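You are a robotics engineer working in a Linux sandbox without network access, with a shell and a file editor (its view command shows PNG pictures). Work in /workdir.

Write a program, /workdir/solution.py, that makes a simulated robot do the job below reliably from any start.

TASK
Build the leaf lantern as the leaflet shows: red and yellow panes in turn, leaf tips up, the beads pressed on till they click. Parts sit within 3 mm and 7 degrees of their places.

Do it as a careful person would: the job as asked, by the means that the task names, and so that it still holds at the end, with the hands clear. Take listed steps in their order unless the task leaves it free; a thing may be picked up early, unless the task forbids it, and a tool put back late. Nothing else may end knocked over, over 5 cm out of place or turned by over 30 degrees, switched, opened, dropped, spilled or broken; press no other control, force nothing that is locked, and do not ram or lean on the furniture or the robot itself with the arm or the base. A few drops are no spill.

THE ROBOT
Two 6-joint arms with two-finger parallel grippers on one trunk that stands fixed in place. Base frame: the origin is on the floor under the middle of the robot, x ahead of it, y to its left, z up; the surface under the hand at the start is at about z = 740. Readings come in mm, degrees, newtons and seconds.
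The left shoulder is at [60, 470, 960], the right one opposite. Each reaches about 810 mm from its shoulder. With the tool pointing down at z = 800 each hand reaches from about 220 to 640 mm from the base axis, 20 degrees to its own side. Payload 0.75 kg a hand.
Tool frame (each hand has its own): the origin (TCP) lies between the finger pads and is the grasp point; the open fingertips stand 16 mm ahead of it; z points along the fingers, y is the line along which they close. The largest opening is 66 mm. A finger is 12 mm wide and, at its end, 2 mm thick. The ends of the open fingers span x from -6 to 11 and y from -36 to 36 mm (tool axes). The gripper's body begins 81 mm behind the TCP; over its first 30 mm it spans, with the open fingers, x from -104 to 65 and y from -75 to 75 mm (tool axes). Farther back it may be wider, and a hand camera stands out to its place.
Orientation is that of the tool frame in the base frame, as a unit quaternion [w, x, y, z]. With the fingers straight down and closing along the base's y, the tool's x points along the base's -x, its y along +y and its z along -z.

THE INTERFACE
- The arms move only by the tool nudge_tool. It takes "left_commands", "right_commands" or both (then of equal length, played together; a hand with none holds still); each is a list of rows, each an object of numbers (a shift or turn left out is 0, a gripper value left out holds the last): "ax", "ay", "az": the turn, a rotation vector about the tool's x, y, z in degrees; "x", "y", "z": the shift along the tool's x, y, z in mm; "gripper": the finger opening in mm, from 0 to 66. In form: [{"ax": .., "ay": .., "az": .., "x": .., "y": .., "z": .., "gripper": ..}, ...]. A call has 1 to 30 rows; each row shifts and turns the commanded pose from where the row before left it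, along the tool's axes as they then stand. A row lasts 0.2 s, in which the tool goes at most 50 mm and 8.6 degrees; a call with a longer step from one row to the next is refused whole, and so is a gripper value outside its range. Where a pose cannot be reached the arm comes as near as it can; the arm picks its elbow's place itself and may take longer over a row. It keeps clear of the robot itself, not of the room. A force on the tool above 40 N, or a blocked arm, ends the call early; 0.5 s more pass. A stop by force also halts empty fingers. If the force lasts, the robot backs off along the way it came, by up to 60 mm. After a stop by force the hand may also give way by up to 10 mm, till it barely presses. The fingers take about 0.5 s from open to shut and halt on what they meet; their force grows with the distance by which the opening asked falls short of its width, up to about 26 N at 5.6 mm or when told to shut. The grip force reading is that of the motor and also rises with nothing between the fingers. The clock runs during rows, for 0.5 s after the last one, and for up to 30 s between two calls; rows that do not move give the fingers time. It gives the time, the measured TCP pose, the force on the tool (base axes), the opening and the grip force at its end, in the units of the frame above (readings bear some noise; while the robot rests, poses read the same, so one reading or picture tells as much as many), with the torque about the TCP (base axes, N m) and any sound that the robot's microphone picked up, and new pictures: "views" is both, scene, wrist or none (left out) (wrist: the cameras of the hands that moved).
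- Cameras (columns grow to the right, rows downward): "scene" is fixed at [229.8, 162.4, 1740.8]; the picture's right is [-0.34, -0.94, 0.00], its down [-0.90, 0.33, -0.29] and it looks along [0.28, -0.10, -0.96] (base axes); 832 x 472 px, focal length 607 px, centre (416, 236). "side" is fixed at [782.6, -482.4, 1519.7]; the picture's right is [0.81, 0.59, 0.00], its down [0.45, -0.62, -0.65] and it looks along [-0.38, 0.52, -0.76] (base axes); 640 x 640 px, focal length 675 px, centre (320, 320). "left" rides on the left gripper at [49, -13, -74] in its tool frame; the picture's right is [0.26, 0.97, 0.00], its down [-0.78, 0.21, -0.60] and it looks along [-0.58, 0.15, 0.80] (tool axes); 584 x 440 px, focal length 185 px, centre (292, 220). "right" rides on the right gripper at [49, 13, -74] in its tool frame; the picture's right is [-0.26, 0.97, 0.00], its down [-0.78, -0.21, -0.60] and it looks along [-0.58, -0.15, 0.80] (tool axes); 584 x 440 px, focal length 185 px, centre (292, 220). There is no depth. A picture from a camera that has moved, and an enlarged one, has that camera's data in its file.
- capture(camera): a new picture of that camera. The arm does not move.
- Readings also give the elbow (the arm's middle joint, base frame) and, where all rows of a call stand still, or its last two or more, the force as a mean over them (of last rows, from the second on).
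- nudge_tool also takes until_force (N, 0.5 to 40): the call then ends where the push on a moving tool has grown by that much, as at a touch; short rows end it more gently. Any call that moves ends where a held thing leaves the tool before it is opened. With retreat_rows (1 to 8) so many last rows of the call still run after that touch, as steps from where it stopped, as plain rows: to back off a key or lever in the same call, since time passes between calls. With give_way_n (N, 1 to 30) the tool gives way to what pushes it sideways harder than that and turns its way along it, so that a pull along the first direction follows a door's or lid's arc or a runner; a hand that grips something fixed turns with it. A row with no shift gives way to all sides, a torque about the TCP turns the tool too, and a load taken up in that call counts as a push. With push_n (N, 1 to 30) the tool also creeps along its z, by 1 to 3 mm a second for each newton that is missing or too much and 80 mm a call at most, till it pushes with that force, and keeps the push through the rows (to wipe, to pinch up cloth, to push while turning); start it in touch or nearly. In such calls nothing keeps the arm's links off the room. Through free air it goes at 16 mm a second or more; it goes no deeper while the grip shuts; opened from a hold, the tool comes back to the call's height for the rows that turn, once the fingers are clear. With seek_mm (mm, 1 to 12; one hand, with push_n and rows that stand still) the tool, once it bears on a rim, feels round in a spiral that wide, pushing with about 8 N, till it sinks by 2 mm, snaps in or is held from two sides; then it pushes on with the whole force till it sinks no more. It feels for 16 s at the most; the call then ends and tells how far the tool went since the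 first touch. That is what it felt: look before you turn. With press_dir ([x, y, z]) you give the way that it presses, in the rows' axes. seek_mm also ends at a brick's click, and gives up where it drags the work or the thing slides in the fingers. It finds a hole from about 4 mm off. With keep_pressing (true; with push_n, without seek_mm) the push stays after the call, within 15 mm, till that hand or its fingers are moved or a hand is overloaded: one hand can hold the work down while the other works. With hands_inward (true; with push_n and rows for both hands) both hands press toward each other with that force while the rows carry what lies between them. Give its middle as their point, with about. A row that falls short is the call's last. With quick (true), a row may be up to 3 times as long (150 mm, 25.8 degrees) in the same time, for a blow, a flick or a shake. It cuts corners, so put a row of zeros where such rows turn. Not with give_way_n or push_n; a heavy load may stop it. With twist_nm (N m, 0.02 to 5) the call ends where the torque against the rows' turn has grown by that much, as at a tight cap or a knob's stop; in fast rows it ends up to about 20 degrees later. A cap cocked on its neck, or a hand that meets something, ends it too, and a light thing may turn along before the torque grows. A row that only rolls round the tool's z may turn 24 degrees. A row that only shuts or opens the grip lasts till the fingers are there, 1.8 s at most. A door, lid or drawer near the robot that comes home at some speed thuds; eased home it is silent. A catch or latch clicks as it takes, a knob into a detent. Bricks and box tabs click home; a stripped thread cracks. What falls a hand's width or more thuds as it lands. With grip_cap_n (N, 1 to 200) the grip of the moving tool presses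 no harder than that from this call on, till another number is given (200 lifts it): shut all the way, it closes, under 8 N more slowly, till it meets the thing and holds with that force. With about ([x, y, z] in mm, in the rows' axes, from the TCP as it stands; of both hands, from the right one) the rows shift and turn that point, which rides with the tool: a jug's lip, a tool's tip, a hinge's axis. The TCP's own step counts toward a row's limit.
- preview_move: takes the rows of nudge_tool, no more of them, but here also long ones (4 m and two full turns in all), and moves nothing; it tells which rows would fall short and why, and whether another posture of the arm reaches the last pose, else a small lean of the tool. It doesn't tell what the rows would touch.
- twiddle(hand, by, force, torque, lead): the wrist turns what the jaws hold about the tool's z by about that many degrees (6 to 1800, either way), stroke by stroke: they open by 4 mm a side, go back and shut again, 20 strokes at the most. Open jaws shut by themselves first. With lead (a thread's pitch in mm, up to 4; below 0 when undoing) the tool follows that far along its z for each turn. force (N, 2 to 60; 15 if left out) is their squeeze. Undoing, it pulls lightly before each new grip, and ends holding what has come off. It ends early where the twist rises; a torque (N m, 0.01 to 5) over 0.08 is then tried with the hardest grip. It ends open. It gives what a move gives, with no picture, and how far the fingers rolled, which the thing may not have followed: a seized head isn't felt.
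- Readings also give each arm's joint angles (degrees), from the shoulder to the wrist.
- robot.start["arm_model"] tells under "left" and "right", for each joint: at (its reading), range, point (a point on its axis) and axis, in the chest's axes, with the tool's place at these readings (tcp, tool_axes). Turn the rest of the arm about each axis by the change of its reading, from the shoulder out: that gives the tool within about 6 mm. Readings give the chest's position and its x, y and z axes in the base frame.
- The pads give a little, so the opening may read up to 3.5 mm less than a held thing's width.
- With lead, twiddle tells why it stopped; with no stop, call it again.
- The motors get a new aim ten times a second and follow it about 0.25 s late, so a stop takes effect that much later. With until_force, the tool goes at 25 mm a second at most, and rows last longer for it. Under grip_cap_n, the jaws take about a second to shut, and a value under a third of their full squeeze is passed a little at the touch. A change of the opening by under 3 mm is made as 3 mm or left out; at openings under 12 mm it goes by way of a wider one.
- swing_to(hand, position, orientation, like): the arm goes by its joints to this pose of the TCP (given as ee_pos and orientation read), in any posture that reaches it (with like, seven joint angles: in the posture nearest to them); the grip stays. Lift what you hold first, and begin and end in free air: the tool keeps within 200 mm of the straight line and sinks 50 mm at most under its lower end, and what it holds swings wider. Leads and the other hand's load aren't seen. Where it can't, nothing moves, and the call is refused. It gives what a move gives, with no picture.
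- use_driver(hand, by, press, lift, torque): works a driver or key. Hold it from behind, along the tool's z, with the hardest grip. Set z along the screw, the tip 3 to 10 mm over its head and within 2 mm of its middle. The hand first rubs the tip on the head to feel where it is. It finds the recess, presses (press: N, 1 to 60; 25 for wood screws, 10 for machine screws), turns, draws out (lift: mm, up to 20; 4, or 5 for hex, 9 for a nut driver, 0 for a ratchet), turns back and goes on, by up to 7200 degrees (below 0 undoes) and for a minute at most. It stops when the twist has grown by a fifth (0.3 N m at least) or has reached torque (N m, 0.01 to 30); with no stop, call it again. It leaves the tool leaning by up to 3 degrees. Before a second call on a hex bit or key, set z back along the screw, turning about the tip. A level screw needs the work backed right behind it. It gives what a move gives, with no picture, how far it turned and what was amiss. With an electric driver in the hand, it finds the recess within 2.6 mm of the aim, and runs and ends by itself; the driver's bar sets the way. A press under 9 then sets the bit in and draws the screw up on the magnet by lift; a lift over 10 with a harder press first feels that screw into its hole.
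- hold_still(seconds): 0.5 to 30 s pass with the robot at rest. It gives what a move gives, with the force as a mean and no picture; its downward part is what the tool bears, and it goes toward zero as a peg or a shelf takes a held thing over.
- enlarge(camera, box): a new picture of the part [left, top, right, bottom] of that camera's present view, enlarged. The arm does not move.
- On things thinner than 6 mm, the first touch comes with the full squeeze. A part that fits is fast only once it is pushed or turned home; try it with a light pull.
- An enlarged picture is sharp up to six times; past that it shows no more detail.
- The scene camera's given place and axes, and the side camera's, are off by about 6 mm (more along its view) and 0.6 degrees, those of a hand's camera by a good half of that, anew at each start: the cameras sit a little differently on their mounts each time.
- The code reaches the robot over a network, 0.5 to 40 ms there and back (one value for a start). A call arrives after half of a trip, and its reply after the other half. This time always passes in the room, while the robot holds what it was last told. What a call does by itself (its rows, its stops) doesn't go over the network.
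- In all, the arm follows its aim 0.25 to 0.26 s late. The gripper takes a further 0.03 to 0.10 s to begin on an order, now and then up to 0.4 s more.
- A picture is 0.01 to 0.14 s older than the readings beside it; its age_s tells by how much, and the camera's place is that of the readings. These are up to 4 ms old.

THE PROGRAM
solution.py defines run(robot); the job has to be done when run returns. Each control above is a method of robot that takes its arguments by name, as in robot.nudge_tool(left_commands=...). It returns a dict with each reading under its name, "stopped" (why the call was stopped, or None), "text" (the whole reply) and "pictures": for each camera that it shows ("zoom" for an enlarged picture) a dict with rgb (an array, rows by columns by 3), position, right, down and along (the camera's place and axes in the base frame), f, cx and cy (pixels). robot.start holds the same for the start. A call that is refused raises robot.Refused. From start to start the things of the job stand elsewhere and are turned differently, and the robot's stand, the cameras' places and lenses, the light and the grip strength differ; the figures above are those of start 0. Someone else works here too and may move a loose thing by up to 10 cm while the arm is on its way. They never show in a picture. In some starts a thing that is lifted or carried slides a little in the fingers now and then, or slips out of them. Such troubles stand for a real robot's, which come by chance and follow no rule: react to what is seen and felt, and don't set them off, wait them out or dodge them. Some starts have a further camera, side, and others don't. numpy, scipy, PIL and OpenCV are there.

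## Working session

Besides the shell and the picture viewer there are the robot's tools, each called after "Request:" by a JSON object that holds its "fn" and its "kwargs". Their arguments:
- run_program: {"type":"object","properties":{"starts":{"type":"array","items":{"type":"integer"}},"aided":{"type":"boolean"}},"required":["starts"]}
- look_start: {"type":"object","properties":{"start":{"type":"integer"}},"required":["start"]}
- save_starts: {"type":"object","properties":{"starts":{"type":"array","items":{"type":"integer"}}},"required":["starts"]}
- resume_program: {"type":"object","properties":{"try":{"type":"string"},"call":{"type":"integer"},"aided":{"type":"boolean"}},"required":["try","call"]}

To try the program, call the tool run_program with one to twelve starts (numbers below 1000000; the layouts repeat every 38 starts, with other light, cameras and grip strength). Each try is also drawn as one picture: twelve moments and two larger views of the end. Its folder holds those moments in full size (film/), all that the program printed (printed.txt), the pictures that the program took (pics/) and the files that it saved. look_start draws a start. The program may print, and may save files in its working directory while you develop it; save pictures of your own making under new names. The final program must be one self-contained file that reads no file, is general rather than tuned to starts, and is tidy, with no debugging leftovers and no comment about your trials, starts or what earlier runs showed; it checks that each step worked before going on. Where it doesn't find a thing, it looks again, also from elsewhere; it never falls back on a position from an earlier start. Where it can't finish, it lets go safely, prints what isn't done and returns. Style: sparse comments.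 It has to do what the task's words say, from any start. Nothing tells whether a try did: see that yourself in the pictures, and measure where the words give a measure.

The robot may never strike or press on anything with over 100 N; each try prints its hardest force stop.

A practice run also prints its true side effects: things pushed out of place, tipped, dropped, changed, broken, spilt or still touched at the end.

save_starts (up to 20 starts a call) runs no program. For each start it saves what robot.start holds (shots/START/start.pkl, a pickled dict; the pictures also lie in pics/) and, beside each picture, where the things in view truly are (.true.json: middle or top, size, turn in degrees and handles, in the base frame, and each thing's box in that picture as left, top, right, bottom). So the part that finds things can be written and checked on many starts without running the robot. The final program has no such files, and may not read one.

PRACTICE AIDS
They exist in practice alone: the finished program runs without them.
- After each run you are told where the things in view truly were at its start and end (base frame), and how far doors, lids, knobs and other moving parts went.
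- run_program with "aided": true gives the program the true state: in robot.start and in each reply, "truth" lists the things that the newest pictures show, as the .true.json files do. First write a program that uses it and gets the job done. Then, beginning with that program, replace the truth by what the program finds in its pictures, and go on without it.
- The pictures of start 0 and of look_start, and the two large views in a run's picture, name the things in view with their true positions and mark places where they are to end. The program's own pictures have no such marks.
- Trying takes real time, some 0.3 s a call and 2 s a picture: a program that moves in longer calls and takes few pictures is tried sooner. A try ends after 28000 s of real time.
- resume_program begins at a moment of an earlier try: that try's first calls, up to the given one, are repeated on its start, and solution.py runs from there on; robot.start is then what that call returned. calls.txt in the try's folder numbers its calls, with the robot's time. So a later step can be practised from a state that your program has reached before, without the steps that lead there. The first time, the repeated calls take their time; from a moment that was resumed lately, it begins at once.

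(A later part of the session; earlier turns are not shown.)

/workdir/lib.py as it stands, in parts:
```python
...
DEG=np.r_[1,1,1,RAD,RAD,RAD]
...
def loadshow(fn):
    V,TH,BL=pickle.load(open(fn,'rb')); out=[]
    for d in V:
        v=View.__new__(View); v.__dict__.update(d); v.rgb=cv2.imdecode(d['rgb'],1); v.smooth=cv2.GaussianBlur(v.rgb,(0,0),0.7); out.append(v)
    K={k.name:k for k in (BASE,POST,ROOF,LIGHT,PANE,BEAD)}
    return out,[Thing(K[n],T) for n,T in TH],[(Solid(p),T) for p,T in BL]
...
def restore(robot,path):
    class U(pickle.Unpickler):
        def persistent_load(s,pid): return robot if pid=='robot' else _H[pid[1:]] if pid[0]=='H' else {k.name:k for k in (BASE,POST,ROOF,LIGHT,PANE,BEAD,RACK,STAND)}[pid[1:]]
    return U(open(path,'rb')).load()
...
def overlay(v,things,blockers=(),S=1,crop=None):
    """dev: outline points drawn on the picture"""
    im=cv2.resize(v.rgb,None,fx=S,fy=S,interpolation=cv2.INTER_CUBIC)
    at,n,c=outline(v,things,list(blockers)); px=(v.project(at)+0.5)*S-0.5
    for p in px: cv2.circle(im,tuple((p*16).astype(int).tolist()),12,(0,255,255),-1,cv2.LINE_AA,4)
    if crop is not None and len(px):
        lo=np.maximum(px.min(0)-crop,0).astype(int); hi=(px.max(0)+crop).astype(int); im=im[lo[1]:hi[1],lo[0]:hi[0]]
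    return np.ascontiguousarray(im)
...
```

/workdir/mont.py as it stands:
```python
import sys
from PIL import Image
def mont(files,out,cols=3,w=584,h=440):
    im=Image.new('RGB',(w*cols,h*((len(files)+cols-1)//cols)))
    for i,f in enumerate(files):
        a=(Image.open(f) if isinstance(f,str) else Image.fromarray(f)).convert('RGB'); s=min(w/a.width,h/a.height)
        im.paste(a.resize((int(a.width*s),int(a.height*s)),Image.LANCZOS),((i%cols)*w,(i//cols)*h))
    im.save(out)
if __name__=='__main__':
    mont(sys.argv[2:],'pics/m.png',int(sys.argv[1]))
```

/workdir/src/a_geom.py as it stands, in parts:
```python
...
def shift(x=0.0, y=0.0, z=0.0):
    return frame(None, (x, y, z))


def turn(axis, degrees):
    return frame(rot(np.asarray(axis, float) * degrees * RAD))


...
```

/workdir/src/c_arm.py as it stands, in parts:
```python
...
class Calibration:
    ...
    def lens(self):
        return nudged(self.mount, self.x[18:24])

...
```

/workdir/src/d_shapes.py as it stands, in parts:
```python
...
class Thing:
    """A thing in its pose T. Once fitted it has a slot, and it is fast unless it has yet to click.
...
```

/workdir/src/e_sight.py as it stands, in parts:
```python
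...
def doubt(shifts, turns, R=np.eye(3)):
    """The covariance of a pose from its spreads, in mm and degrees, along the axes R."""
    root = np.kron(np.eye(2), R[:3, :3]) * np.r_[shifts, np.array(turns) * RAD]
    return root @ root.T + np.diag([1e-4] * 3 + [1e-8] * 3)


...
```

```bash
cd /workdir; n=$(grep -n 'post does not go in' runs/026_start44/log.txt | cut -d: -f1); sed -n "$((n-118)),$((n+32))p" runs/026_start44/log.txt | grep -v '   T ' | cut -c1-140 | paste -sd' ' | sed 's/     #/ #/g; s/   \([a-z]\)/\n  \1/g' | head -90
```

```text
  locate post [-0.14  0.1   0.06  0.15  0.62 -0.  ] 0.57 212 True #22
  grip left 17.2 0.73 [-0.19 -0.23 -0.02  0.01  0.22  0.01]
  draw [ -1.2    0.33 -12.89   0.07   0.33  -0.01] 0
  draw [-0.76  0.19 -4.48  0.05  0.24 -0.02] 0
  draw [-0.17  0.08  4.33  0.04  0.17 -0.03] 0
  hold post [-1.07 -0.68 -0.96 -0.02  1.28  0.29] 0.49 0.48 172 2 #23 post 4 from [559.81 374.17  26.34] 0.3 [('fit', 'l', ((0, 0, 85), 90, 0), 1)]
  lantern [ 0.    0.02  0.04  0.   -0.    0.14] 0.83 254 True #24
  hold post [-1.18 -0.22 -1.56 -0.09  1.51  0.12] 0.63 0.64 119 2 #25
  lantern [ 0.14 -0.06  0.09  0.   -0.    0.08] 0.87 207 True #26
  hold post [-1.19 -0.08 -1.15  0.04  2.15 -0.14] 0.63 0.64 119 2 #27
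  hover [ 0.16 -0.07 16.17  0.63 -0.24 -0.16] 0.99
  probe [ 3.09 -4.02 12.7  -0.95 -0.88 -0.13] [ 1.8 -1.9 13.6]
  lantern [-0.04  0.04  0.03  0.   -0.   -0.1 ] 0.86 216 True #28
  hold post [ 1.55 -0.07  0.73  0.2   1.8   0.07] 0.54 0.57 124 2 #29
  seen [ 1.08 -1.41 12.    0.42  0.22 -0.07]
  lantern [-0.   -0.02  0.06  0.   -0.    0.11] 0.88 196 True #30
  hold post [-0.05 -0.05 -0.08 -0.14 -1.05  0.05] 0.55 0.6 120 2 #31
  hover [-0.14 -0.11 15.06 -0.55  0.08 -0.03] 0.79
  probe [ 2.05 -2.15 12.09 -0.77 -0.67 -0.18] [-4.   4.2  8.2]
  lantern [-0.    0.02  0.02  0.   -0.   -0.09] 0.88 208 True #32
  hold post [ 0.75  0.05 -0.44  0.28  2.74 -0.01] 0.58 0.57 125 2 #33
  seen [-0.36  0.96 12.28  1.36  1.   -0.12]
  lantern [ 0.01  0.02  0.06  0.   -0.    0.08] 0.87 197 True #34
  hold post [-0.05 -0.01 -0.27  0.07  0.31  0.17] 0.51 0.52 121 2 #35
  hover [-0.96  0.58 16.4  -0.03 -0.01  0.22] 1.17
  probe [ 1.58 -2.35 12.44 -0.77 -0.68  0.32] [ 1.6 -1.9 11.6]
  lantern [ 0.04 -0.14  0.02  0.   -0.   -0.08] 0.87 206 True #36
  hold post [ 0.57  0.25 -0.76  0.38  3.3  -0.14] 0.59 0.58 129 2 #37
  seen [-1.07  1.63 13.04  1.78  1.4   0.48]
  lantern [-0.05  0.11  0.03 -0.   -0.    0.07] 0.87 207 True #38
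  hold post [ 0.06  0.14 -0.65 -0.16 -0.74  0.39] 0.51 0.5 123 2 #39
  hover [ 0.17 -0.4  15.55 -0.48 -0.43  0.02] 0.93
  probe [ 3.43 -3.82 13.44 -0.87 -0.84  0.08] [-5.2  4.1  6.4]
  lantern [-0.06 -0.05  0.01  0.   -0.   -0.05] 0.85 209 True #40
  hold post [ 0.8  -0.2  -0.21  0.25  1.43  0.24] 0.52 0.5 125 2 #41
  seen [ 2.06 -2.25 13.87  0.16  0.06 -0.21]
  lantern [ 0.17 -0.07  0.04 -0.   -0.    0.14] 0.89 190 True #42
  hold post [ 0.11 -0.13  0.05  0.03  1.66 -0.16] 0.55 0.55 127 2 #43
  hover [ 0.82  0.19 14.79  0.33  0.09 -0.04] 1.23
  probe [ 3.87 -5.1  13.   -0.94 -0.75  0.14] [ 3.5 -4.2 13.8]
  lantern [-0.12  0.    0.02  0.   -0.   -0.13] 0.83 197 True #44
  hold post [ 0.74 -0.21 -0.29 -0.22  1.87  0.55] 0.49 0.52 129 2 #45
  seen [ 3.   -2.57 13.18  0.78 -0.06 -0.2 ]
  lantern [ 0.03 -0.03  0.02  0.   -0.    0.17] 0.87 188 True #46
  hold post [-0.51 -0.12 -0.43 -0.31  1.83 -0.14] 0.58 0.5 130 2 #47
  hover [-1.31 -0.6  15.18  0.46 -0.1   0.06] 1.27
  probe [ 1.97 -5.1  13.51 -0.77 -0.86  0.01] [ 2.2 -2.6 12. ]
  lantern [-0.06 -0.02  0.01  0.   -0.   -0.11] 0.87 187 True #48
  hold post [ 0.6   0.02 -0.59  0.29  1.81  0.2 ] 0.51 0.51 132 2 #49
  seen [ 0.46 -2.92 13.83  0.61  0.34 -0.14]
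  lantern [ 0.07  0.04  0.04  0.   -0.    0.09] 0.87 179 True #50
  hold post [ 0.04  0.08 -0.14 -0.   -0.22  0.04] 0.47 0.46 129 2 #51
  hover [ 1.32 -0.81 16.01 -0.4  -0.59 -0.05] 1.02
  probe [ 4.84 -4.79 13.88 -0.89 -0.93  0.07] [-5.2  4.6  6.1]
  lantern [-0.04 -0.08 -0.    0.   -0.   -0.11] 0.84 183 True #52
  hold post [ 0.18  0.   -0.86  0.22  2.18  0.23] 0.49 0.49 134 2 #53
  seen [ 3.32 -2.69 14.78  0.79  0.39 -0.06]
  lantern [ 0.05  0.04  0.05  0.   -0.    0.1 ] 0.89 173 True #54
  hold post [ 0.29 -0.07  0.27 -0.07  2.2  -0.43] 0.57 0.54 135 2 #55
  hover [-0.14  0.94 15.6   0.65 -0.25 -0.07] 0.99
  probe [ 2.33 -4.06 14.13 -0.7  -0.78 -0.15] [ 2.  -2.9 10.7]
  lantern [-0.06 -0.04 -0.01  0.   -0.   -0.09] 0.87 178 True #56
  hold post [ 0.14  0.27 -1.27  0.35  0.81  0.02] 0.46 0.47 134 2 #57
  seen [ 1.97 -3.   15.54 -0.29 -0.09 -0.2 ]   TROUBLE the post does not go in checkpoint 207 trouble cpu 22 {'swi': (2, 0.88), 'nud': (119, 2.78), 'cap': (51, 1.16), 'enl': (35, 1.22)} post 4 from [472.47  84.95  32.53] 2.5 [('fit', 'l', ((0, 0, 85), 90, 0), 1)]
  lantern [-0.02  0.1  -0.    0.   -0.   -0.05] 0.85 197 True #58
  hold post [ 0.11 -0.07 -0.36 -0.04  0.25  0.26] 0.49 0.49 132 2 #59
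  lantern [ 0.02  0.01  0.01  0.   -0.    0.05] 0.88 175 True #60
  hold post [ 0.18 -0.07  0.01  0.   -0.22  0.15] 0.48 0.48 131 2 #61
  hover [-0.16 -0.28 16.04  0.07  0.21  0.05] 0.87
  probe [ 3.99 -5.36 15.32 -1.24 -0.78  0.3 ] [ 2.3 -3.1 10.9]
  lantern [ 0.   -0.13 -0.01  0.   -0.   -0.01] 0.85 178 True #62
  hold post [ 0.69 -0.06 -0.42  0.17  2.62  0.19] 0.5 0.5 130 2 #63
  seen [ 1.86 -2.48 15.76  0.81  0.66  0.08]
  lantern [ 0.08 -0.07  0.01  0.   -0.    0.08] 0.9 162 True #64
  hold post [ 0.66 -0.32  1.16 -0.49  1.97 -0.16] 0.61 0.61 124 2 #65
  hover [-0.4  -0.44 15.39  0.7  -0.2   0.14] 1.33
  probe [ 2.39 -3.84 14.34 -0.57 -0.71  0.11] [ 1.3 -0.7  9.2]
  lantern [-0.04  0.    0.01 -0.    0.   -0.1 ] 0.85 170 True #66
  hold post [-0.22  0.14 -0.38  0.21  0.24  0.17] 0.48 0.48 121 2 #67
```

```bash
cd /workdir; python3 mont.py 3 runs/026_start44/show/0{27,29,31,33,43,45}_hold_post.jpg; n=$(grep -n '#67$' runs/026_start44/log.txt | cut -d: -f1); sed -n "$((n+1)),$((n+40))p" runs/026_start44/log.txt | grep -v '   T \|    #\|lantern' | cut -c1-140 | head -20
```

```text
  seen [ 2.78 -4.25 14.69 -0.49 -0.48 -0.07]
  hold post [-0.78 -0.13 -0.28 -0.17 -0.13  0.6 ] 0.5 0.53 123 2
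  hover [ 0.42  0.08 15.53  0.29 -0.29  0.18] 2.08
  probe [ 3.33 -3.73 14.68 -0.79 -0.92  0.22] [-0.2 -0.6 10.4]
  hold post [ 0.08  0.77  1.06 -0.84  1.01  0.25] 0.66 0.71 113 2
  seen [ 5.07 -2.78 13.82  0.41 -1.13  0.48]
  hold post [-0.98 -0.05  1.08 -0.46  1.09 -0.46] 0.68 0.7 111 2
  hover [-1.15 -0.09 15.14  0.75  0.11  0.19] 3.03
  probe [ 2.44 -4.03 13.29 -0.74 -0.61  0.17] [-0.5 -0.2  8.5]
  hold post [-0.2  -0.05  0.37  0.28  3.12 -0.97] 0.67 0.72 113 2
  seen [-0.26 -1.85 13.26  1.42  1.76  0.81]
  hold post [-0.69  0.1   0.33 -0.05  1.16 -0.34] 0.7 0.71 110 2
  hover [ 0.74  0.41 14.87  0.3  -0.02  0.16] 0.72
  probe [ 2.77 -2.76 13.09 -0.8  -0.42  0.19] [-0.7 -0.2  8.8]
  hold post [-0.15  0.    0.25  0.2   1.94 -0.35] 0.71 0.72 110 2
```

View /workdir/pics/m.png

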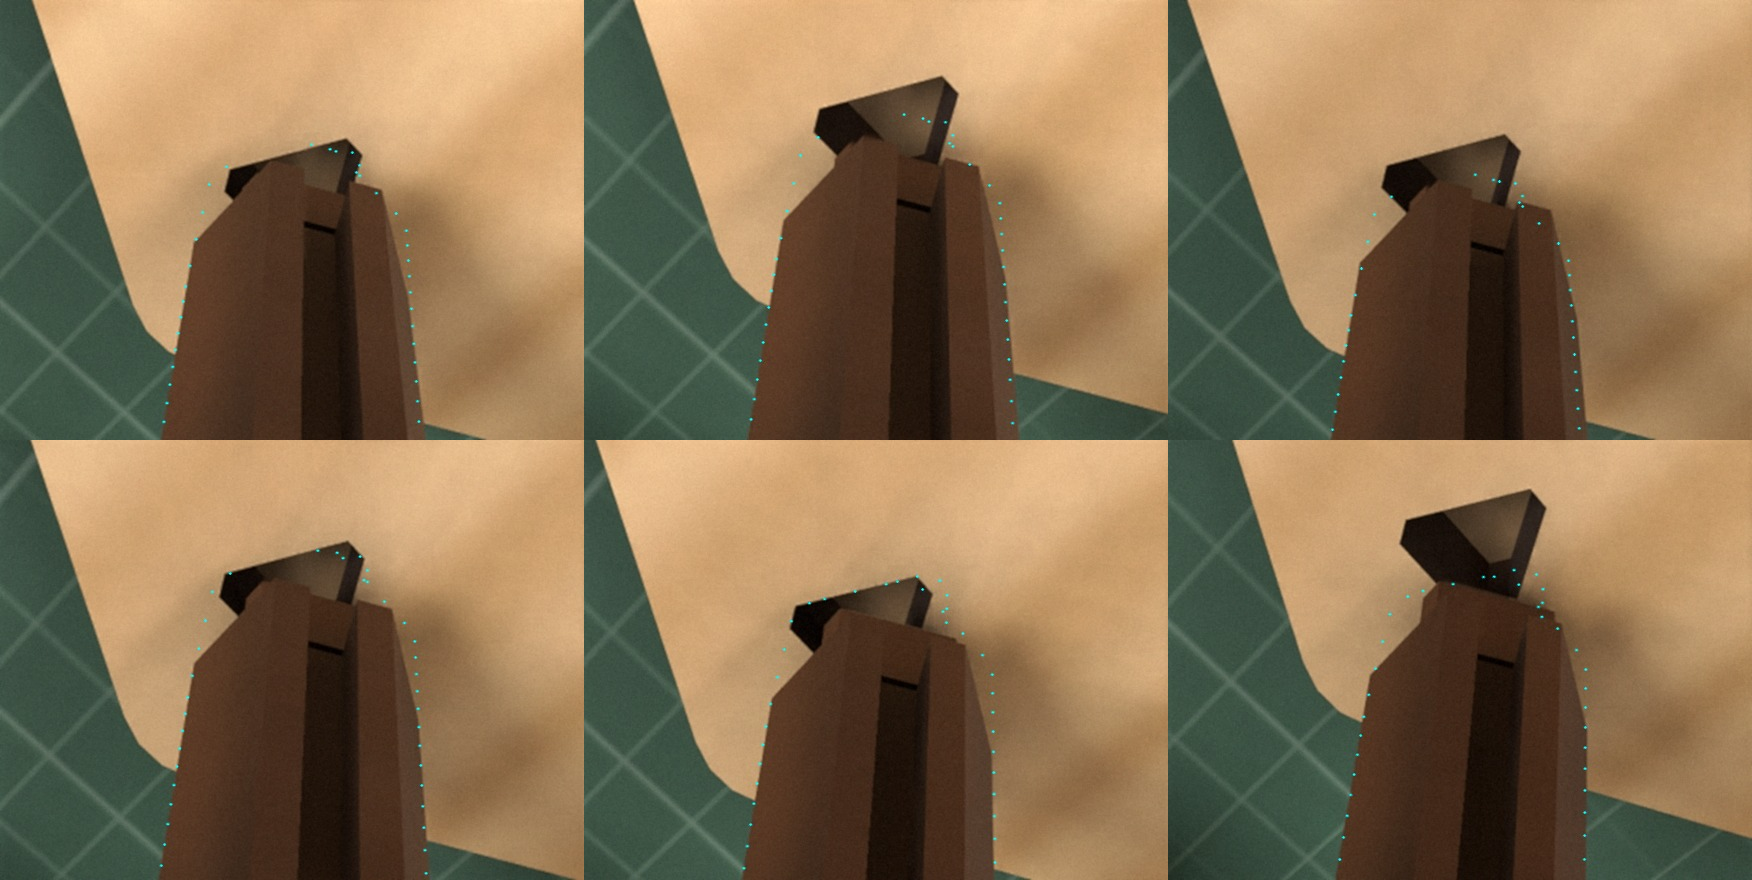

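```bash
cd /workdir; cat src/e_sight.py; sed -n 1,110p src/b_view.py
```

```text
# ---------------------------------------------------------------- sight

Fit = collections.namedtuple("Fit", "T cov share count")
SCATTER = np.random.default_rng(0).normal(size=(1500, 6))


def doubt(shifts, turns, R=np.eye(3)):
    """The covariance of a pose from its spreads, in mm and degrees, along the axes R."""
    root = np.kron(np.eye(2), R[:3, :3]) * np.r_[shifts, np.array(turns) * RAD]
    return root @ root.T + np.diag([1e-4] * 3 + [1e-8] * 3)


def hidden(eye, pts, solids, grow):
    out = np.zeros(len(pts), bool)
    rays = unit(pts - eye)
    for solid, T in solids:
        to = apply(T, solid.middle) - eye
        near = np.nonzero((to @ to - (rays @ to) ** 2 < (solid.radius + 1) ** 2) & ~out)[0]
        if len(near):
            out[near] = solid.hides(apply(inv(T), eye), apply(inv(T), pts[near]), grow)
    return out


def outline(view, things, blockers):
    """Points on the things' edges that the view shows: places, normals in the picture, and inner colours."""
    eye, parts = view.T[:3, 3], []
    for thing in things:
        kind, sight = thing.kind, unit(apply(inv(thing.T), eye) - thing.kind.at)
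        facing = (kind.face * sight).sum(1)
        rows = (facing > 0) & ((kind.beyond * sight).sum(1) <= kind.gloss * (facing > kind.gloss))
        colour = np.where(facing > kind.gloss, kind.colour, "any")
        at = apply(thing.T, kind.at)
        rows = np.nonzero(rows & view.shows(view.project(at)))[0]
        others = blockers + [s for t in things if t is not thing for s in t.solids]
        rows = rows[~hidden(eye, at[rows], thing.solids, -0.3) & ~hidden(eye, at[rows], others, 0.8)]
        R = thing.T[:3, :3].T
        parts.append((at[rows], kind.along[rows] @ R, kind.inward[rows] @ R, colour[rows]))
    at, along, inward, colour = map(np.concatenate, zip(*parts))
    px = view.project(at)
    normal = unit((view.project(at + along * 0.1) - px) @ [[0, 1], [-1, 0]] + 1e-12)
    normal *= np.where(((view.project(at + inward * 0.1) - px) * normal).sum(1) > 0, -1, 1)[:, None]
    return at, normal, colour


def crossings(view, px, normal, colour, reach):
    """Along each normal, the likeliest places where its colour ends, and how likely they are."""
    steps = np.arange(-reach - 3, reach + 4)
    rgb = view.colours(px[:, None] + steps[:, None] * normal[:, None])
    member = np.zeros(rgb.shape[:2])
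    for name in set(colour):
        member[colour == name] = view.tint(name, rgb[colour == name])
    rgb = rgb.astype(np.float32)
    slope = np.linalg.norm(rgb[:, 2:] - rgb[:, :-2], axis=2)[:, 1:-1]
    before, here, after = slope[:, :-2], slope[:, 1:-1], slope[:, 2:]
    inner = np.maximum.reduce([member[:, :-6], member[:, 1:-5], member[:, 2:-4]])
    outer = np.minimum(member[:, 6:], member[:, 5:-1])
    contrast = here / (rgb[:, 3:-3].mean(2) + 30)
    worth = (here >= before) * (here > after) * soft(contrast, 0.04, 0.2) * inner * (1 - 0.7 * outer)
    place = steps[3:-3] + np.clip((after - before) / (4 * here - 2 * before - 2 * after + 1e-6), -1, 1)
    best = np.argsort(-worth * (1 - 0.4 * np.abs(steps[3:-3]) / reach), 1)[:, :4]
    return np.take_along_axis(place, best, 1), np.take_along_axis(worth, best, 1)


def evidence(views, things, blockers, centre, search):
    """For each edge point: its shift by a change of pose, the crossings near it, and their noise, in pixels."""
    parts = []
    for view in views:
        at, normal, colour = outline(view, things, blockers)
        if len(at):
            p = view.local(at)
            grad = np.c_[normal, -(normal * p[:, :2]).sum(1) / p[:, 2]] * view.f / p[:, 2:] @ view.T[:3, :3].T
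            J = np.c_[grad, np.cross(at - centre, grad)]
            noise = np.hypot(0.45, 0.18 * np.linalg.norm(grad, axis=1))
            reach = int(min(np.max(2.5 * np.sqrt(((J @ search) * J).sum(1)) + 3 * noise) + 2, 90))
            parts.append((J, *crossings(view, view.project(at), normal, colour, reach), noise))
    return [np.concatenate(p) for p in zip(*parts)]


def fit(things, views, blockers, F, prior, rounds=3):
    """Move the things as one with the frame F, to where their outlines lie on the pictures' edges."""
    T, search, hold = F, prior, np.linalg.inv(prior)
    for n in range(rounds):
        moved = [Thing(t.kind, T @ inv(F) @ t.T) for t in things]
        found = evidence(views, moved, blockers, T[:3, 3], search)
        if not found or len(found[0]) < 8:
            return Fit(F, prior, 0.0, 0)
        J, place, worth, noise = found
        spread, gone = np.sqrt(((J @ search) * J).sum(1)), gap(F, T)
        step, rows, fineness = np.zeros(7), np.arange(len(J)), 0.3
        if np.median(spread / noise) > 3:
            some = rows[::1 + len(rows) // 160]
            for scale, fineness in ((1.2, 0.3), (0.35, 0.12)):
                trials = step[:6] + scale * SCATTER @ np.linalg.cholesky(search).T
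                e = (place[some] - (trials @ J[some].T)[..., None]) / np.hypot(fineness * spread, 2 * noise)[some, None]
                score = (worth[some] / (1 + e * e)).max(2).mean(1)
                step[:6] = trials[np.argmax(score - 0.004 * (((trials + gone) @ hold) * (trials + gone)).sum(1))]
        # The seventh unknown is how much larger than life blur and glare make things look.
        A = np.c_[J, np.ones(len(J))]
        for share in np.array([1, 1, 0.6, 0.6, 0.3, 0.3, 0, 0, 0]) * fineness:
            width = np.hypot(share * spread, 2 * noise)
            e = place - (A @ step)[:, None]
            weight = worth / (1 + (e / width[:, None]) ** 2) ** 2
            e, weight = e[rows, weight.argmax(1)], weight.max(1)
            w = weight / width ** 2
            H = (A.T * w) @ A + block_diag(hold, 4)
            step += np.linalg.solve(H, (A.T * w) @ e - np.r_[hold @ (gone + step[:6]), 4 * step[6]])
        T, cov = nudged(T, step[:6]), np.linalg.inv(H)[:6, :6]
        search = cov + prior * 0.03 / (n + 1) ** 2
    return Fit(T, cov, float(np.minimum(weight * 2, 1).mean()), len(J))


def mosaic(views, colour, z, xs, ys, known=()):
    """How much each place of a level has a colour, over the views that show it, and how well it is seen."""
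    pts = np.stack([*np.meshgrid(xs, ys, indexing="ij"), np.full((len(xs), len(ys)), float(z))], -1)
    total, seen = np.zeros(pts.shape[:2]), np.zeros(pts.shape[:2])
    for view in views:
        px, covered = view.project(pts), np.zeros(view.size[::-1], np.uint8)
        for solid, T in known:
            corners = apply(T, solid.points)
            if view.local(corners)[:, 2].min() > 5:
                cv2.fillConvexPoly(covered, cv2.convexHull(view.project(corners).round().astype(np.int32)), 1)
        cell = np.clip(px, 0, view.size - 1).astype(int)
        free = view.shows(px) & (cv2.dilate(covered, np.ones((3, 3), np.uint8))[cell[..., 1], cell[..., 0]] == 0)
        weight = free * np.minimum(1, 220 / np.linalg.norm(pts - view.T[:3, 3], axis=-1)) ** 3
        total += weight * view.tint(colour, view.colours(px))
        seen += weight
    return total / (seen + 0.05), seen


def peaks(score, xs, ys, apart, floor, most):
    score, found = score.copy(), []
    while score.max() > floor and len(found) < most:
        i, j = np.unravel_index(score.argmax(), score.shape)
        found.append((xs[i], ys[j], score[i, j]))
        score[np.hypot(*np.meshgrid(xs - xs[i], ys - ys[j], indexing="ij")) < apart] = 0
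    return found


# ---------------------------------------------------------------- pictures

def soft(x, low, high):
    return np.clip((x - low) / (high - low), 0, 1)


def tones(rgb):
    """Logarithms of red over green, green over blue, and brightness."""
    r, g, b = np.moveaxis(rgb.astype(np.float32) + 4, -1, 0)
    return np.stack([np.log(r / g), np.log(g / b), np.log((r + g + b) / 3)], -1)


TINTS = {
    "green": lambda r, y, v: soft(r, -.08, -.2) * soft(y, -.08, .02),
    "wood": lambda r, y, v: soft(v, .1, .45) * soft(r, -.18, -.05) * soft(r, .42, .28) * soft(y, .9, .6),
    "white": lambda r, y, v: soft(v, .2, .55) * soft(r, -.2, -.1) * soft(y + r, .24, .12),
    "brown": lambda r, y, v: soft(v, .3, -.1) * soft(r, .03, .16) * soft(r, .9, .65) * soft(y, 1, .7),
    "black": lambda r, y, v: soft(v, -.3, -.8) * soft(r, .4, .2),
    "any": lambda r, y, v: 0 * v + 0.6,
    "dark": lambda r, y, v: soft(v, -.2, -.8),
    "orange": lambda r, y, v: soft(v, -.85, -.5) * soft(r, .22, .36) * soft(y, .17, .32) * soft(y, 1.7, 1.3),
    "rust": lambda r, y, v: soft(v, -2.2, -1.6) * soft(r, .22, .36) * soft(y, .12, .25) * soft(y, 1.9, 1.5),
    "red": lambda r, y, v: soft(r, .45, .7) * soft(y - r, -.1, -.3) * soft(v, -1.3, -.9),
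    "yellow": lambda r, y, v: soft(y - r, .5, .9) * soft(v, -.9, -.5),
}


def is_green(rgb):
    r, g, b = cv2.split(cv2.GaussianBlur(rgb, (0, 0), 1.2).astype(np.float32) + 2)
    return (g > 1.16 * r) & (g > 0.98 * b) & (g < 1.6 * b) & (g > 22)


class View:
    """A picture with its camera's pose T (x right, y down, z along the view)."""

    def __init__(self, pic):
        self.rgb = np.asarray(pic["rgb"])
        self.smooth = cv2.GaussianBlur(self.rgb, (0, 0), 0.7)
        self.f, self.c = float(pic["f"]), np.array([pic["cx"], pic["cy"]], float) - 0.5
        u, _, vt = np.linalg.svd(np.c_[pic["right"], pic["down"], pic["along"]])
        self.T = self.told = frame(u @ vt, pic["position"])
        self.size = np.array(self.rgb.shape[1::-1])
        self.tone, self.free = np.array([0, 0, 4.6]), True

    def balance(self, tone):
        """Take the colour cast and the exposure from the mat, if enough of it shows."""
        mat = self.smooth[::3, ::3][is_green(self.rgb)[::3, ::3]]
        self.tone = tone if len(mat) < 800 else (np.median(tones(mat), 0) - (-0.4, 0.13, 0)) * (0.6, 0.6, 1)

    def mask(self, solids):
        """Leave out the parts of the picture that these bodies cover."""
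        px = np.stack(np.meshgrid(np.arange(2, self.size[0], 4), np.arange(2, self.size[1], 4)), -1)
        far, hidden = apply(self.T, 900 * self.rays(px.reshape(-1, 2))), False
        for solid, T in solids:
            hidden = hidden | solid.hides(apply(inv(T), self.T[:3, 3]), apply(inv(T), far), 1.2)
        self.free = self.free & ~hidden.reshape(px.shape[:2])

    def local(self, pts):
        return (np.asarray(pts, float) - self.T[:3, 3]) @ self.T[:3, :3]

    def project(self, pts):
        p = self.local(pts)
        return self.f * p[..., :2] / np.maximum(p[..., 2:], 1e-3) + self.c

    def rays(self, px):
        px = np.asarray(px, float)
        return np.concatenate([(px - self.c) / self.f, np.ones(px.shape[:-1] + (1,))], -1)

    def shows(self, px):
        at = np.clip(px, 3, self.size - 5)
        cell = (at // 4).astype(int)
        return (at == px).all(-1) & self.free[cell[..., 1], cell[..., 0]]

    def colours(self, px):
        px = np.clip(px, 0, self.size - 1).astype(np.float32)
        return cv2.remap(self.smooth, px[..., 0], px[..., 1], cv2.INTER_LINEAR)

    def tint(self, name, rgb):
        return TINTS[name](*np.moveaxis(tones(rgb) - self.tone.astype(np.float32), -1, 0))


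def grid_ridges(view):
    """Points on the mat's printed lines: their places, directions and contrasts."""
    mask = cv2.erode(is_green(view.rgb).astype(np.uint8), np.ones((5, 5), np.uint8))
    g = np.log(view.rgb.astype(np.float32).sum(2) + 12)
    g = cv2.GaussianBlur(g, (0, 0), 1.0)
    d1, d2, mid = np.array([-0.5, 0, 0.5]), np.array([1.0, -2, 1]), np.array([0.0, 1, 0])
    gx, gy, xx, yy, xy = (cv2.sepFilter2D(g, -1, a, b) for a, b in
                          ((d1, mid), (mid, d1), (d2, mid), (mid, d2), (d1, d1)))
    root = np.sqrt((xx - yy) ** 2 / 4 + xy ** 2)
    strong, weak = root - (xx + yy) / 2, root + (xx + yy) / 2
    v, u = np.nonzero((mask > 0) & (strong > 0.012) & (np.abs(weak) < 0.35 * strong))
    a = 0.5 * np.arctan2(2 * xy[v, u], (xx - yy)[v, u]) + math.pi / 2
    n = np.c_[np.cos(a), np.sin(a)]
    t = (gx[v, u] * n[:, 0] + gy[v, u] * n[:, 1]) / strong[v, u]
    keep = np.abs(t) < 0.55
    return (np.c_[u, v] + t[:, None] * n)[keep], a[keep] + math.pi / 2, strong[v, u][keep]


def line_planes(view, px, angle):
    """Normals of the planes through the camera and lines of the picture."""
    return unit(np.cross(view.rays(px), np.c_[np.cos(angle), np.sin(angle), np.zeros(len(px))]))


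def grid_turn(view, px, angle, R):
    """The camera's orientation from long straight runs of the grid's lines."""
    some = slice(None, None, 1 + len(px) // 500)
    at, along = px[some].copy(), angle[some].copy()
```

```bash
cd /workdir; cat > t31.py <<'EOF'
from lib import *
ims=[]
for n in (23,25,27,31,43):
    V,TH,BL=loadshow('runs/026_start44/show/%03d_hold_post.pkl'%n)
    th=TH[0]; job=restore(None,'runs/026_start44/ck_0207.pkl'); arm=job.arms[0]
    tool=V[0].T@inv(arm.cal.lens()); pad=tool@shift(2,0,8)
    print(n,'hold',gap(inv(arm.grasp.pose),inv(tool)@th.T)/DEG, (inv(tool)@th.T)[:3,3])
    res=[]
    for dz in (-8,-4,0,4):
      for dx in (-4,0,4):
        for ry in (-6,0,6):
            P0=pad@shift(dx,0,dz)@turn(EY,ry); t=Thing(POST,P0@inv(pad)@th.T)
            f=fit([t],V,BL,P0,doubt((1.5,0.5,1.5),(0.7,3,1),tool))
            res.append((f.share,f.count,gap(inv(tool)@pad,inv(tool)@f.T)/DEG,f.T@inv(pad)@th.T))
    res.sort(key=lambda r:-r[0])
    for r in res[:4]: print('   ',round(r[0],2),r[1],r[2])
    for v in V:
        im=overlay(v,[Thing(POST,res[0][3])],BL); ims.append(im)
cv2.imwrite('pics/m.png',np.vstack([np.hstack([cv2.resize(i,(584,440)) for i in ims[k:6:2]]) for k in (0,1)])[...,::-1])
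EOF
python3 t31.py
```

```text
23 hold [ 1.99 -0.65  0.24 -0.04  1.52  0.29] [ 3.49 -0.65 90.24]
    0.54 150 [ 0.71 -0.4  -7.81 -0.35 -0.72  0.31]
    0.53 153 [ 2.11 -0.66 -7.54 -0.52 -1.98 -0.  ]
    0.53 148 [-0.57 -0.07 -7.48 -0.12  0.31  0.4 ]
    0.52 159 [ 0.45 -0.25 -4.38 -0.16 -0.22  0.18]
25 hold [ 2.95 -0.68 -1.44 -0.12  3.02  0.41] [ 4.45 -0.68 88.56]
    0.66 119 [ 1.03 -0.31 -1.39 -0.24 -0.68 -0.02]
    0.66 119 [ 0.76 -0.26 -1.09 -0.17 -0.36 -0.13]
    0.65 119 [ 2.02 -0.48 -3.1  -0.37 -1.71 -0.19]
    0.65 119 [ 1.37 -0.35 -1.7  -0.3  -1.28 -0.01]
27 hold [ 4.75 -0.82 -2.66 -0.07  5.17  0.28] [ 6.25 -0.82 87.34]
    0.66 126 [-2.1   0.41  0.62  0.35  1.92  0.14]
    0.66 126 [-1.82  0.36  0.32  0.33  1.75  0.08]
    0.66 116 [ 1.95 -0.41 -2.19 -0.25 -1.45 -0.43]
    0.65 118 [ 0.9  -0.21 -0.96 -0.14 -0.69 -0.24]
31 hold [ 7.27 -1.   -2.06 -0.02  5.93  0.41] [ 8.77 -1.   87.94]
    0.57 124 [ 1.74 -0.32 -0.29 -0.2  -0.54  0.01]
    0.57 124 [ 0.6  -0.07  1.07  0.1   1.46 -0.2 ]
    0.57 123 [ 0.27 -0.23  1.96 -0.09  1.68 -0.03]
    0.56 122 [-0.78 -0.03  2.61 -0.08  0.96  0.24]
43 hold [21.25 -2.01 -6.93  0.82 14.62  0.93] [22.75 -2.01 83.07]
    0.58 115 [ 2.2  -0.3  -6.52 -0.34 -3.91 -0.38]
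    0.57 130 [ 1.04 -0.01  3.6  -0.08 -1.45  0.31]
    0.57 119 [ 2.91 -0.23 -3.4  -0.32 -4.87  0.11]
    0.57 123 [ 3.21 -0.27  4.03 -0.34 -3.88  0.12]
```

View /workdir/pics/m.png

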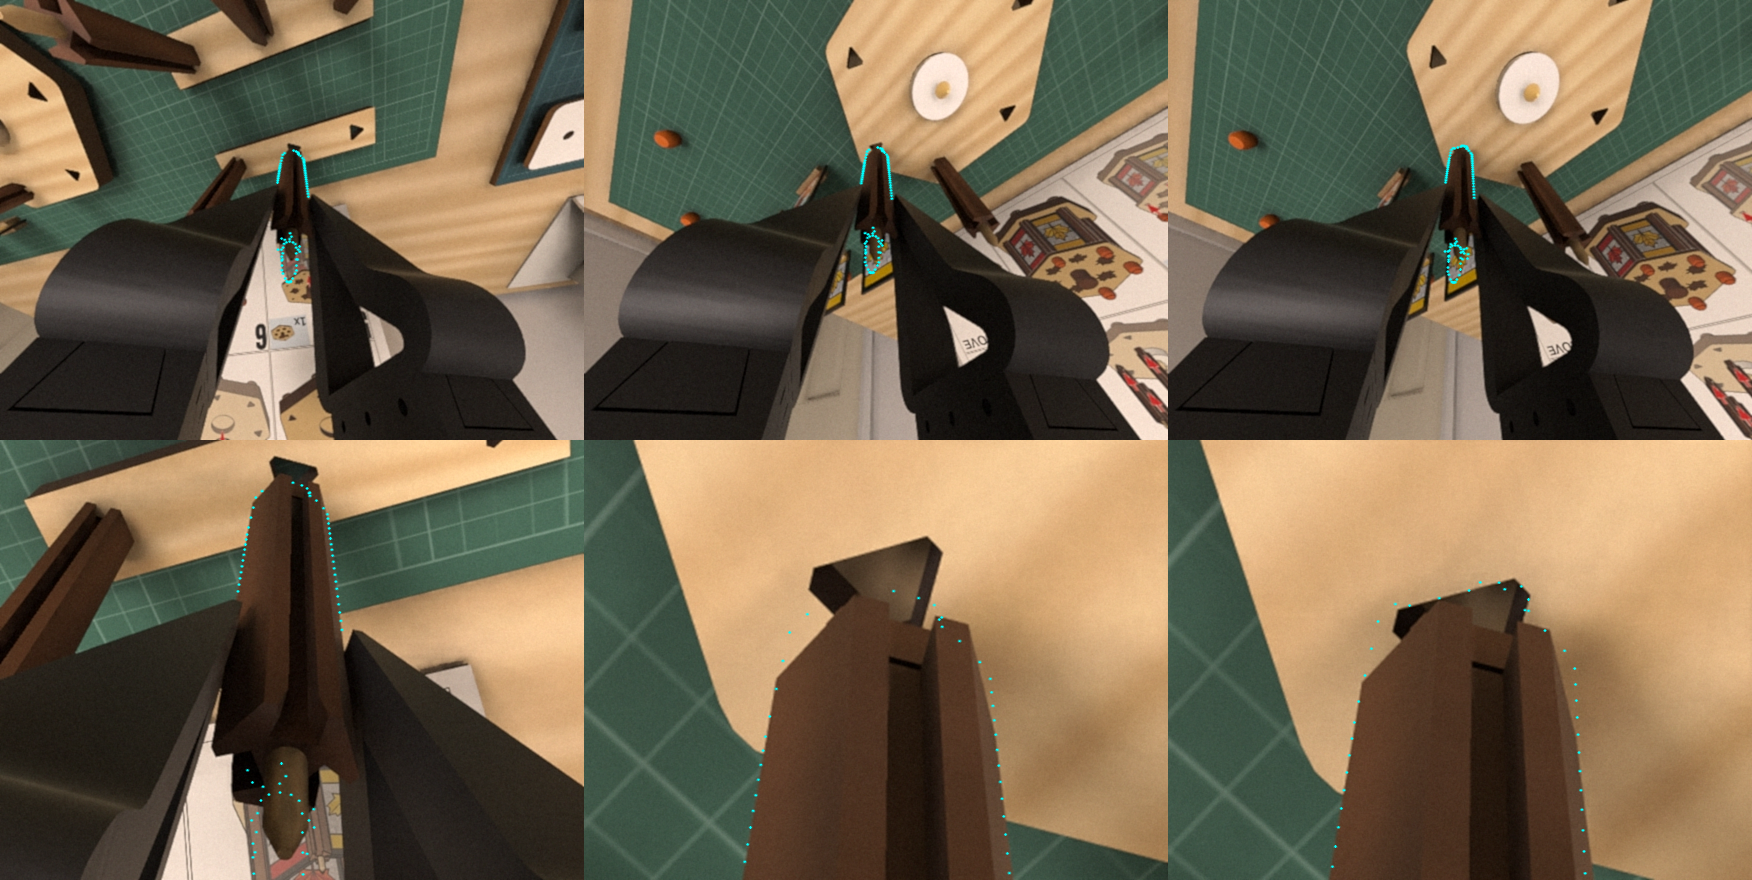

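```bash
cd /workdir; for f in runs/026_start*/log.txt; do echo -n "${f:14:2}: "; awk '/^post.*take/{g=$0; sub(/.*take., ./,"",g); g=substr(g,1,26)} /^pane/{exit} /^  grip/&&g{printf "%s %s | ", substr(g,18,6), $3}' $f; echo; done; python3 mont.py 4 runs/026_start44/show/0{11,12,13,21,22,23}_*.jpg runs/026_start49/show/0{23,27}*.jpg; ls runs/026_start44/show/0{11,12,13,21,22,23}_*.jpg runs/026_start49/show/0{23,27}*.jpg; grep -E '^post' runs/026_start44/log.txt | cut -c1-120
```

```text
38: 30, 30 15.2 | 90, 30 15.2 | 90, 15 15.2 | 30, 15 15.2 | 30, 0) 15.2 | 90, 0) 15.2 | 
40: 30, 15 15.1 | 90, 15 15.1 | 30, 0) 15.1 | 30, 0) 15.1 | 30, 0) 15.1 | 30, 0) 15.1 | 
43: 90, 30 15.1 | 90, 30 15.0 | 90, 30 15.0 | 90, 30 15.1 | 30, 15 15.1 | 90, 15 15.1 | 30, 15 15.1 | 
44: 30, 15 15.2 | 90, 0) 17.2 | 30, 0) 15.2 | 30, 0) 15.2 | 90, 0) 15.2 | 30, 0) 15.2 | 
49: 30, 15 15.0 | 30, 15 15.0 | 90, 15 15.0 | 30, 0) 15.0 | 90, 0) 15.0 | 30, 0) 15.0 | 
50: 30, 15 15.0 | 90, 15 15.0 | 90, 15 15.0 | 30, 0) 15.0 | 30, 0) 15.0 | 90, 0) 15.0 | 
51: 90, 15 15.1 | 90, 42 15.1 | 30, 0) 15.1 | 90, 30 15.1 | 30, 15 15.1 | 90, 0) 15.1 | 
53: 30, 0) 15.1 | 30, 0) 15.1 | 30, 0) 15.1 | 30, 0) 15.1 | 30, 0) 15.1 | 30, 0) 15.1 | 
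runs/026_start44/show/011_locate_post.jpg
runs/026_start44/show/012_locate_post.jpg
runs/026_start44/show/013_hold_post.jpg
runs/026_start44/show/021_locate_post.jpg
runs/026_start44/show/022_locate_post.jpg
runs/026_start44/show/023_hold_post.jpg
runs/026_start49/show/023_hold_post.jpg
runs/026_start49/show/027_hold_post.jpg
post 5 from [561.12 431.39   1.  ] 0.5 [('take', 'l', ((0, 0, 85), 30, 15), 0), ('fit', 'l', ((0, 0, 85), 30, 15), 0)]
post 5 from [560.54 430.23  23.34] 0.4 [('fit', 'l', ((0, 0, 85), 30, 15), 1)]
post 4 from [559.19 374.89   1.  ] 0.5 [('take', 'l', ((0, 0, 85), 90, 0), 0), ('fit', 'l', ((0, 0, 85), 90, 0), 0)]
post 4 from [559.81 374.17  26.34] 0.3 [('fit', 'l', ((0, 0, 85), 90, 0), 1)]
post 4 from [472.47  84.95  32.53] 2.5 [('fit', 'l', ((0, 0, 85), 90, 0), 1)]
post 0 from [481.34 432.78   1.  ] 0.2 [('take', 'l', ((0, 0, 85), 30, 0), 0), ('fit', 'l', ((0, 0, 85), 30, 0), 0)]
post 0 from [479.98 430.62  22.34] 0.3 [('fit', 'l', ((0, 0, 85), 30, 0), 1)]
post 1 from [480.3  375.75   1.  ] 0.2 [('take', 'l', ((0, 0, 85), 30, 0), 0), ('fit', 'l', ((0, 0, 85), 30, 0), 0)]
post 1 from [481.15 374.99  20.53] 0.1 [('fit', 'l', ((0, 0, 85), 30, 0), 1)]
post 2 from [480.26 320.64   1.  ] 0.2 [('take', 'l', ((0, 0, 85), 90, 0), 0), ('fit', 'l', ((0, 0, 85), 90, 0), 0)]
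post 2 from [481.53 319.    23.97] 0.2 [('fit', 'l', ((0, 0, 85), 90, 0), 1)]
post 3 from [558.8  319.71   1.  ] 0.1 [('take', 'l', ((0, 0, 85), 30, 0), 0), ('fit', 'l', ((0, 0, 85), 30, 0), 0)]
post 3 from [561.42 319.74  21.28] 0.1 [('fit', 'l', ((0, 0, 85), 30, 0), 1)]
```

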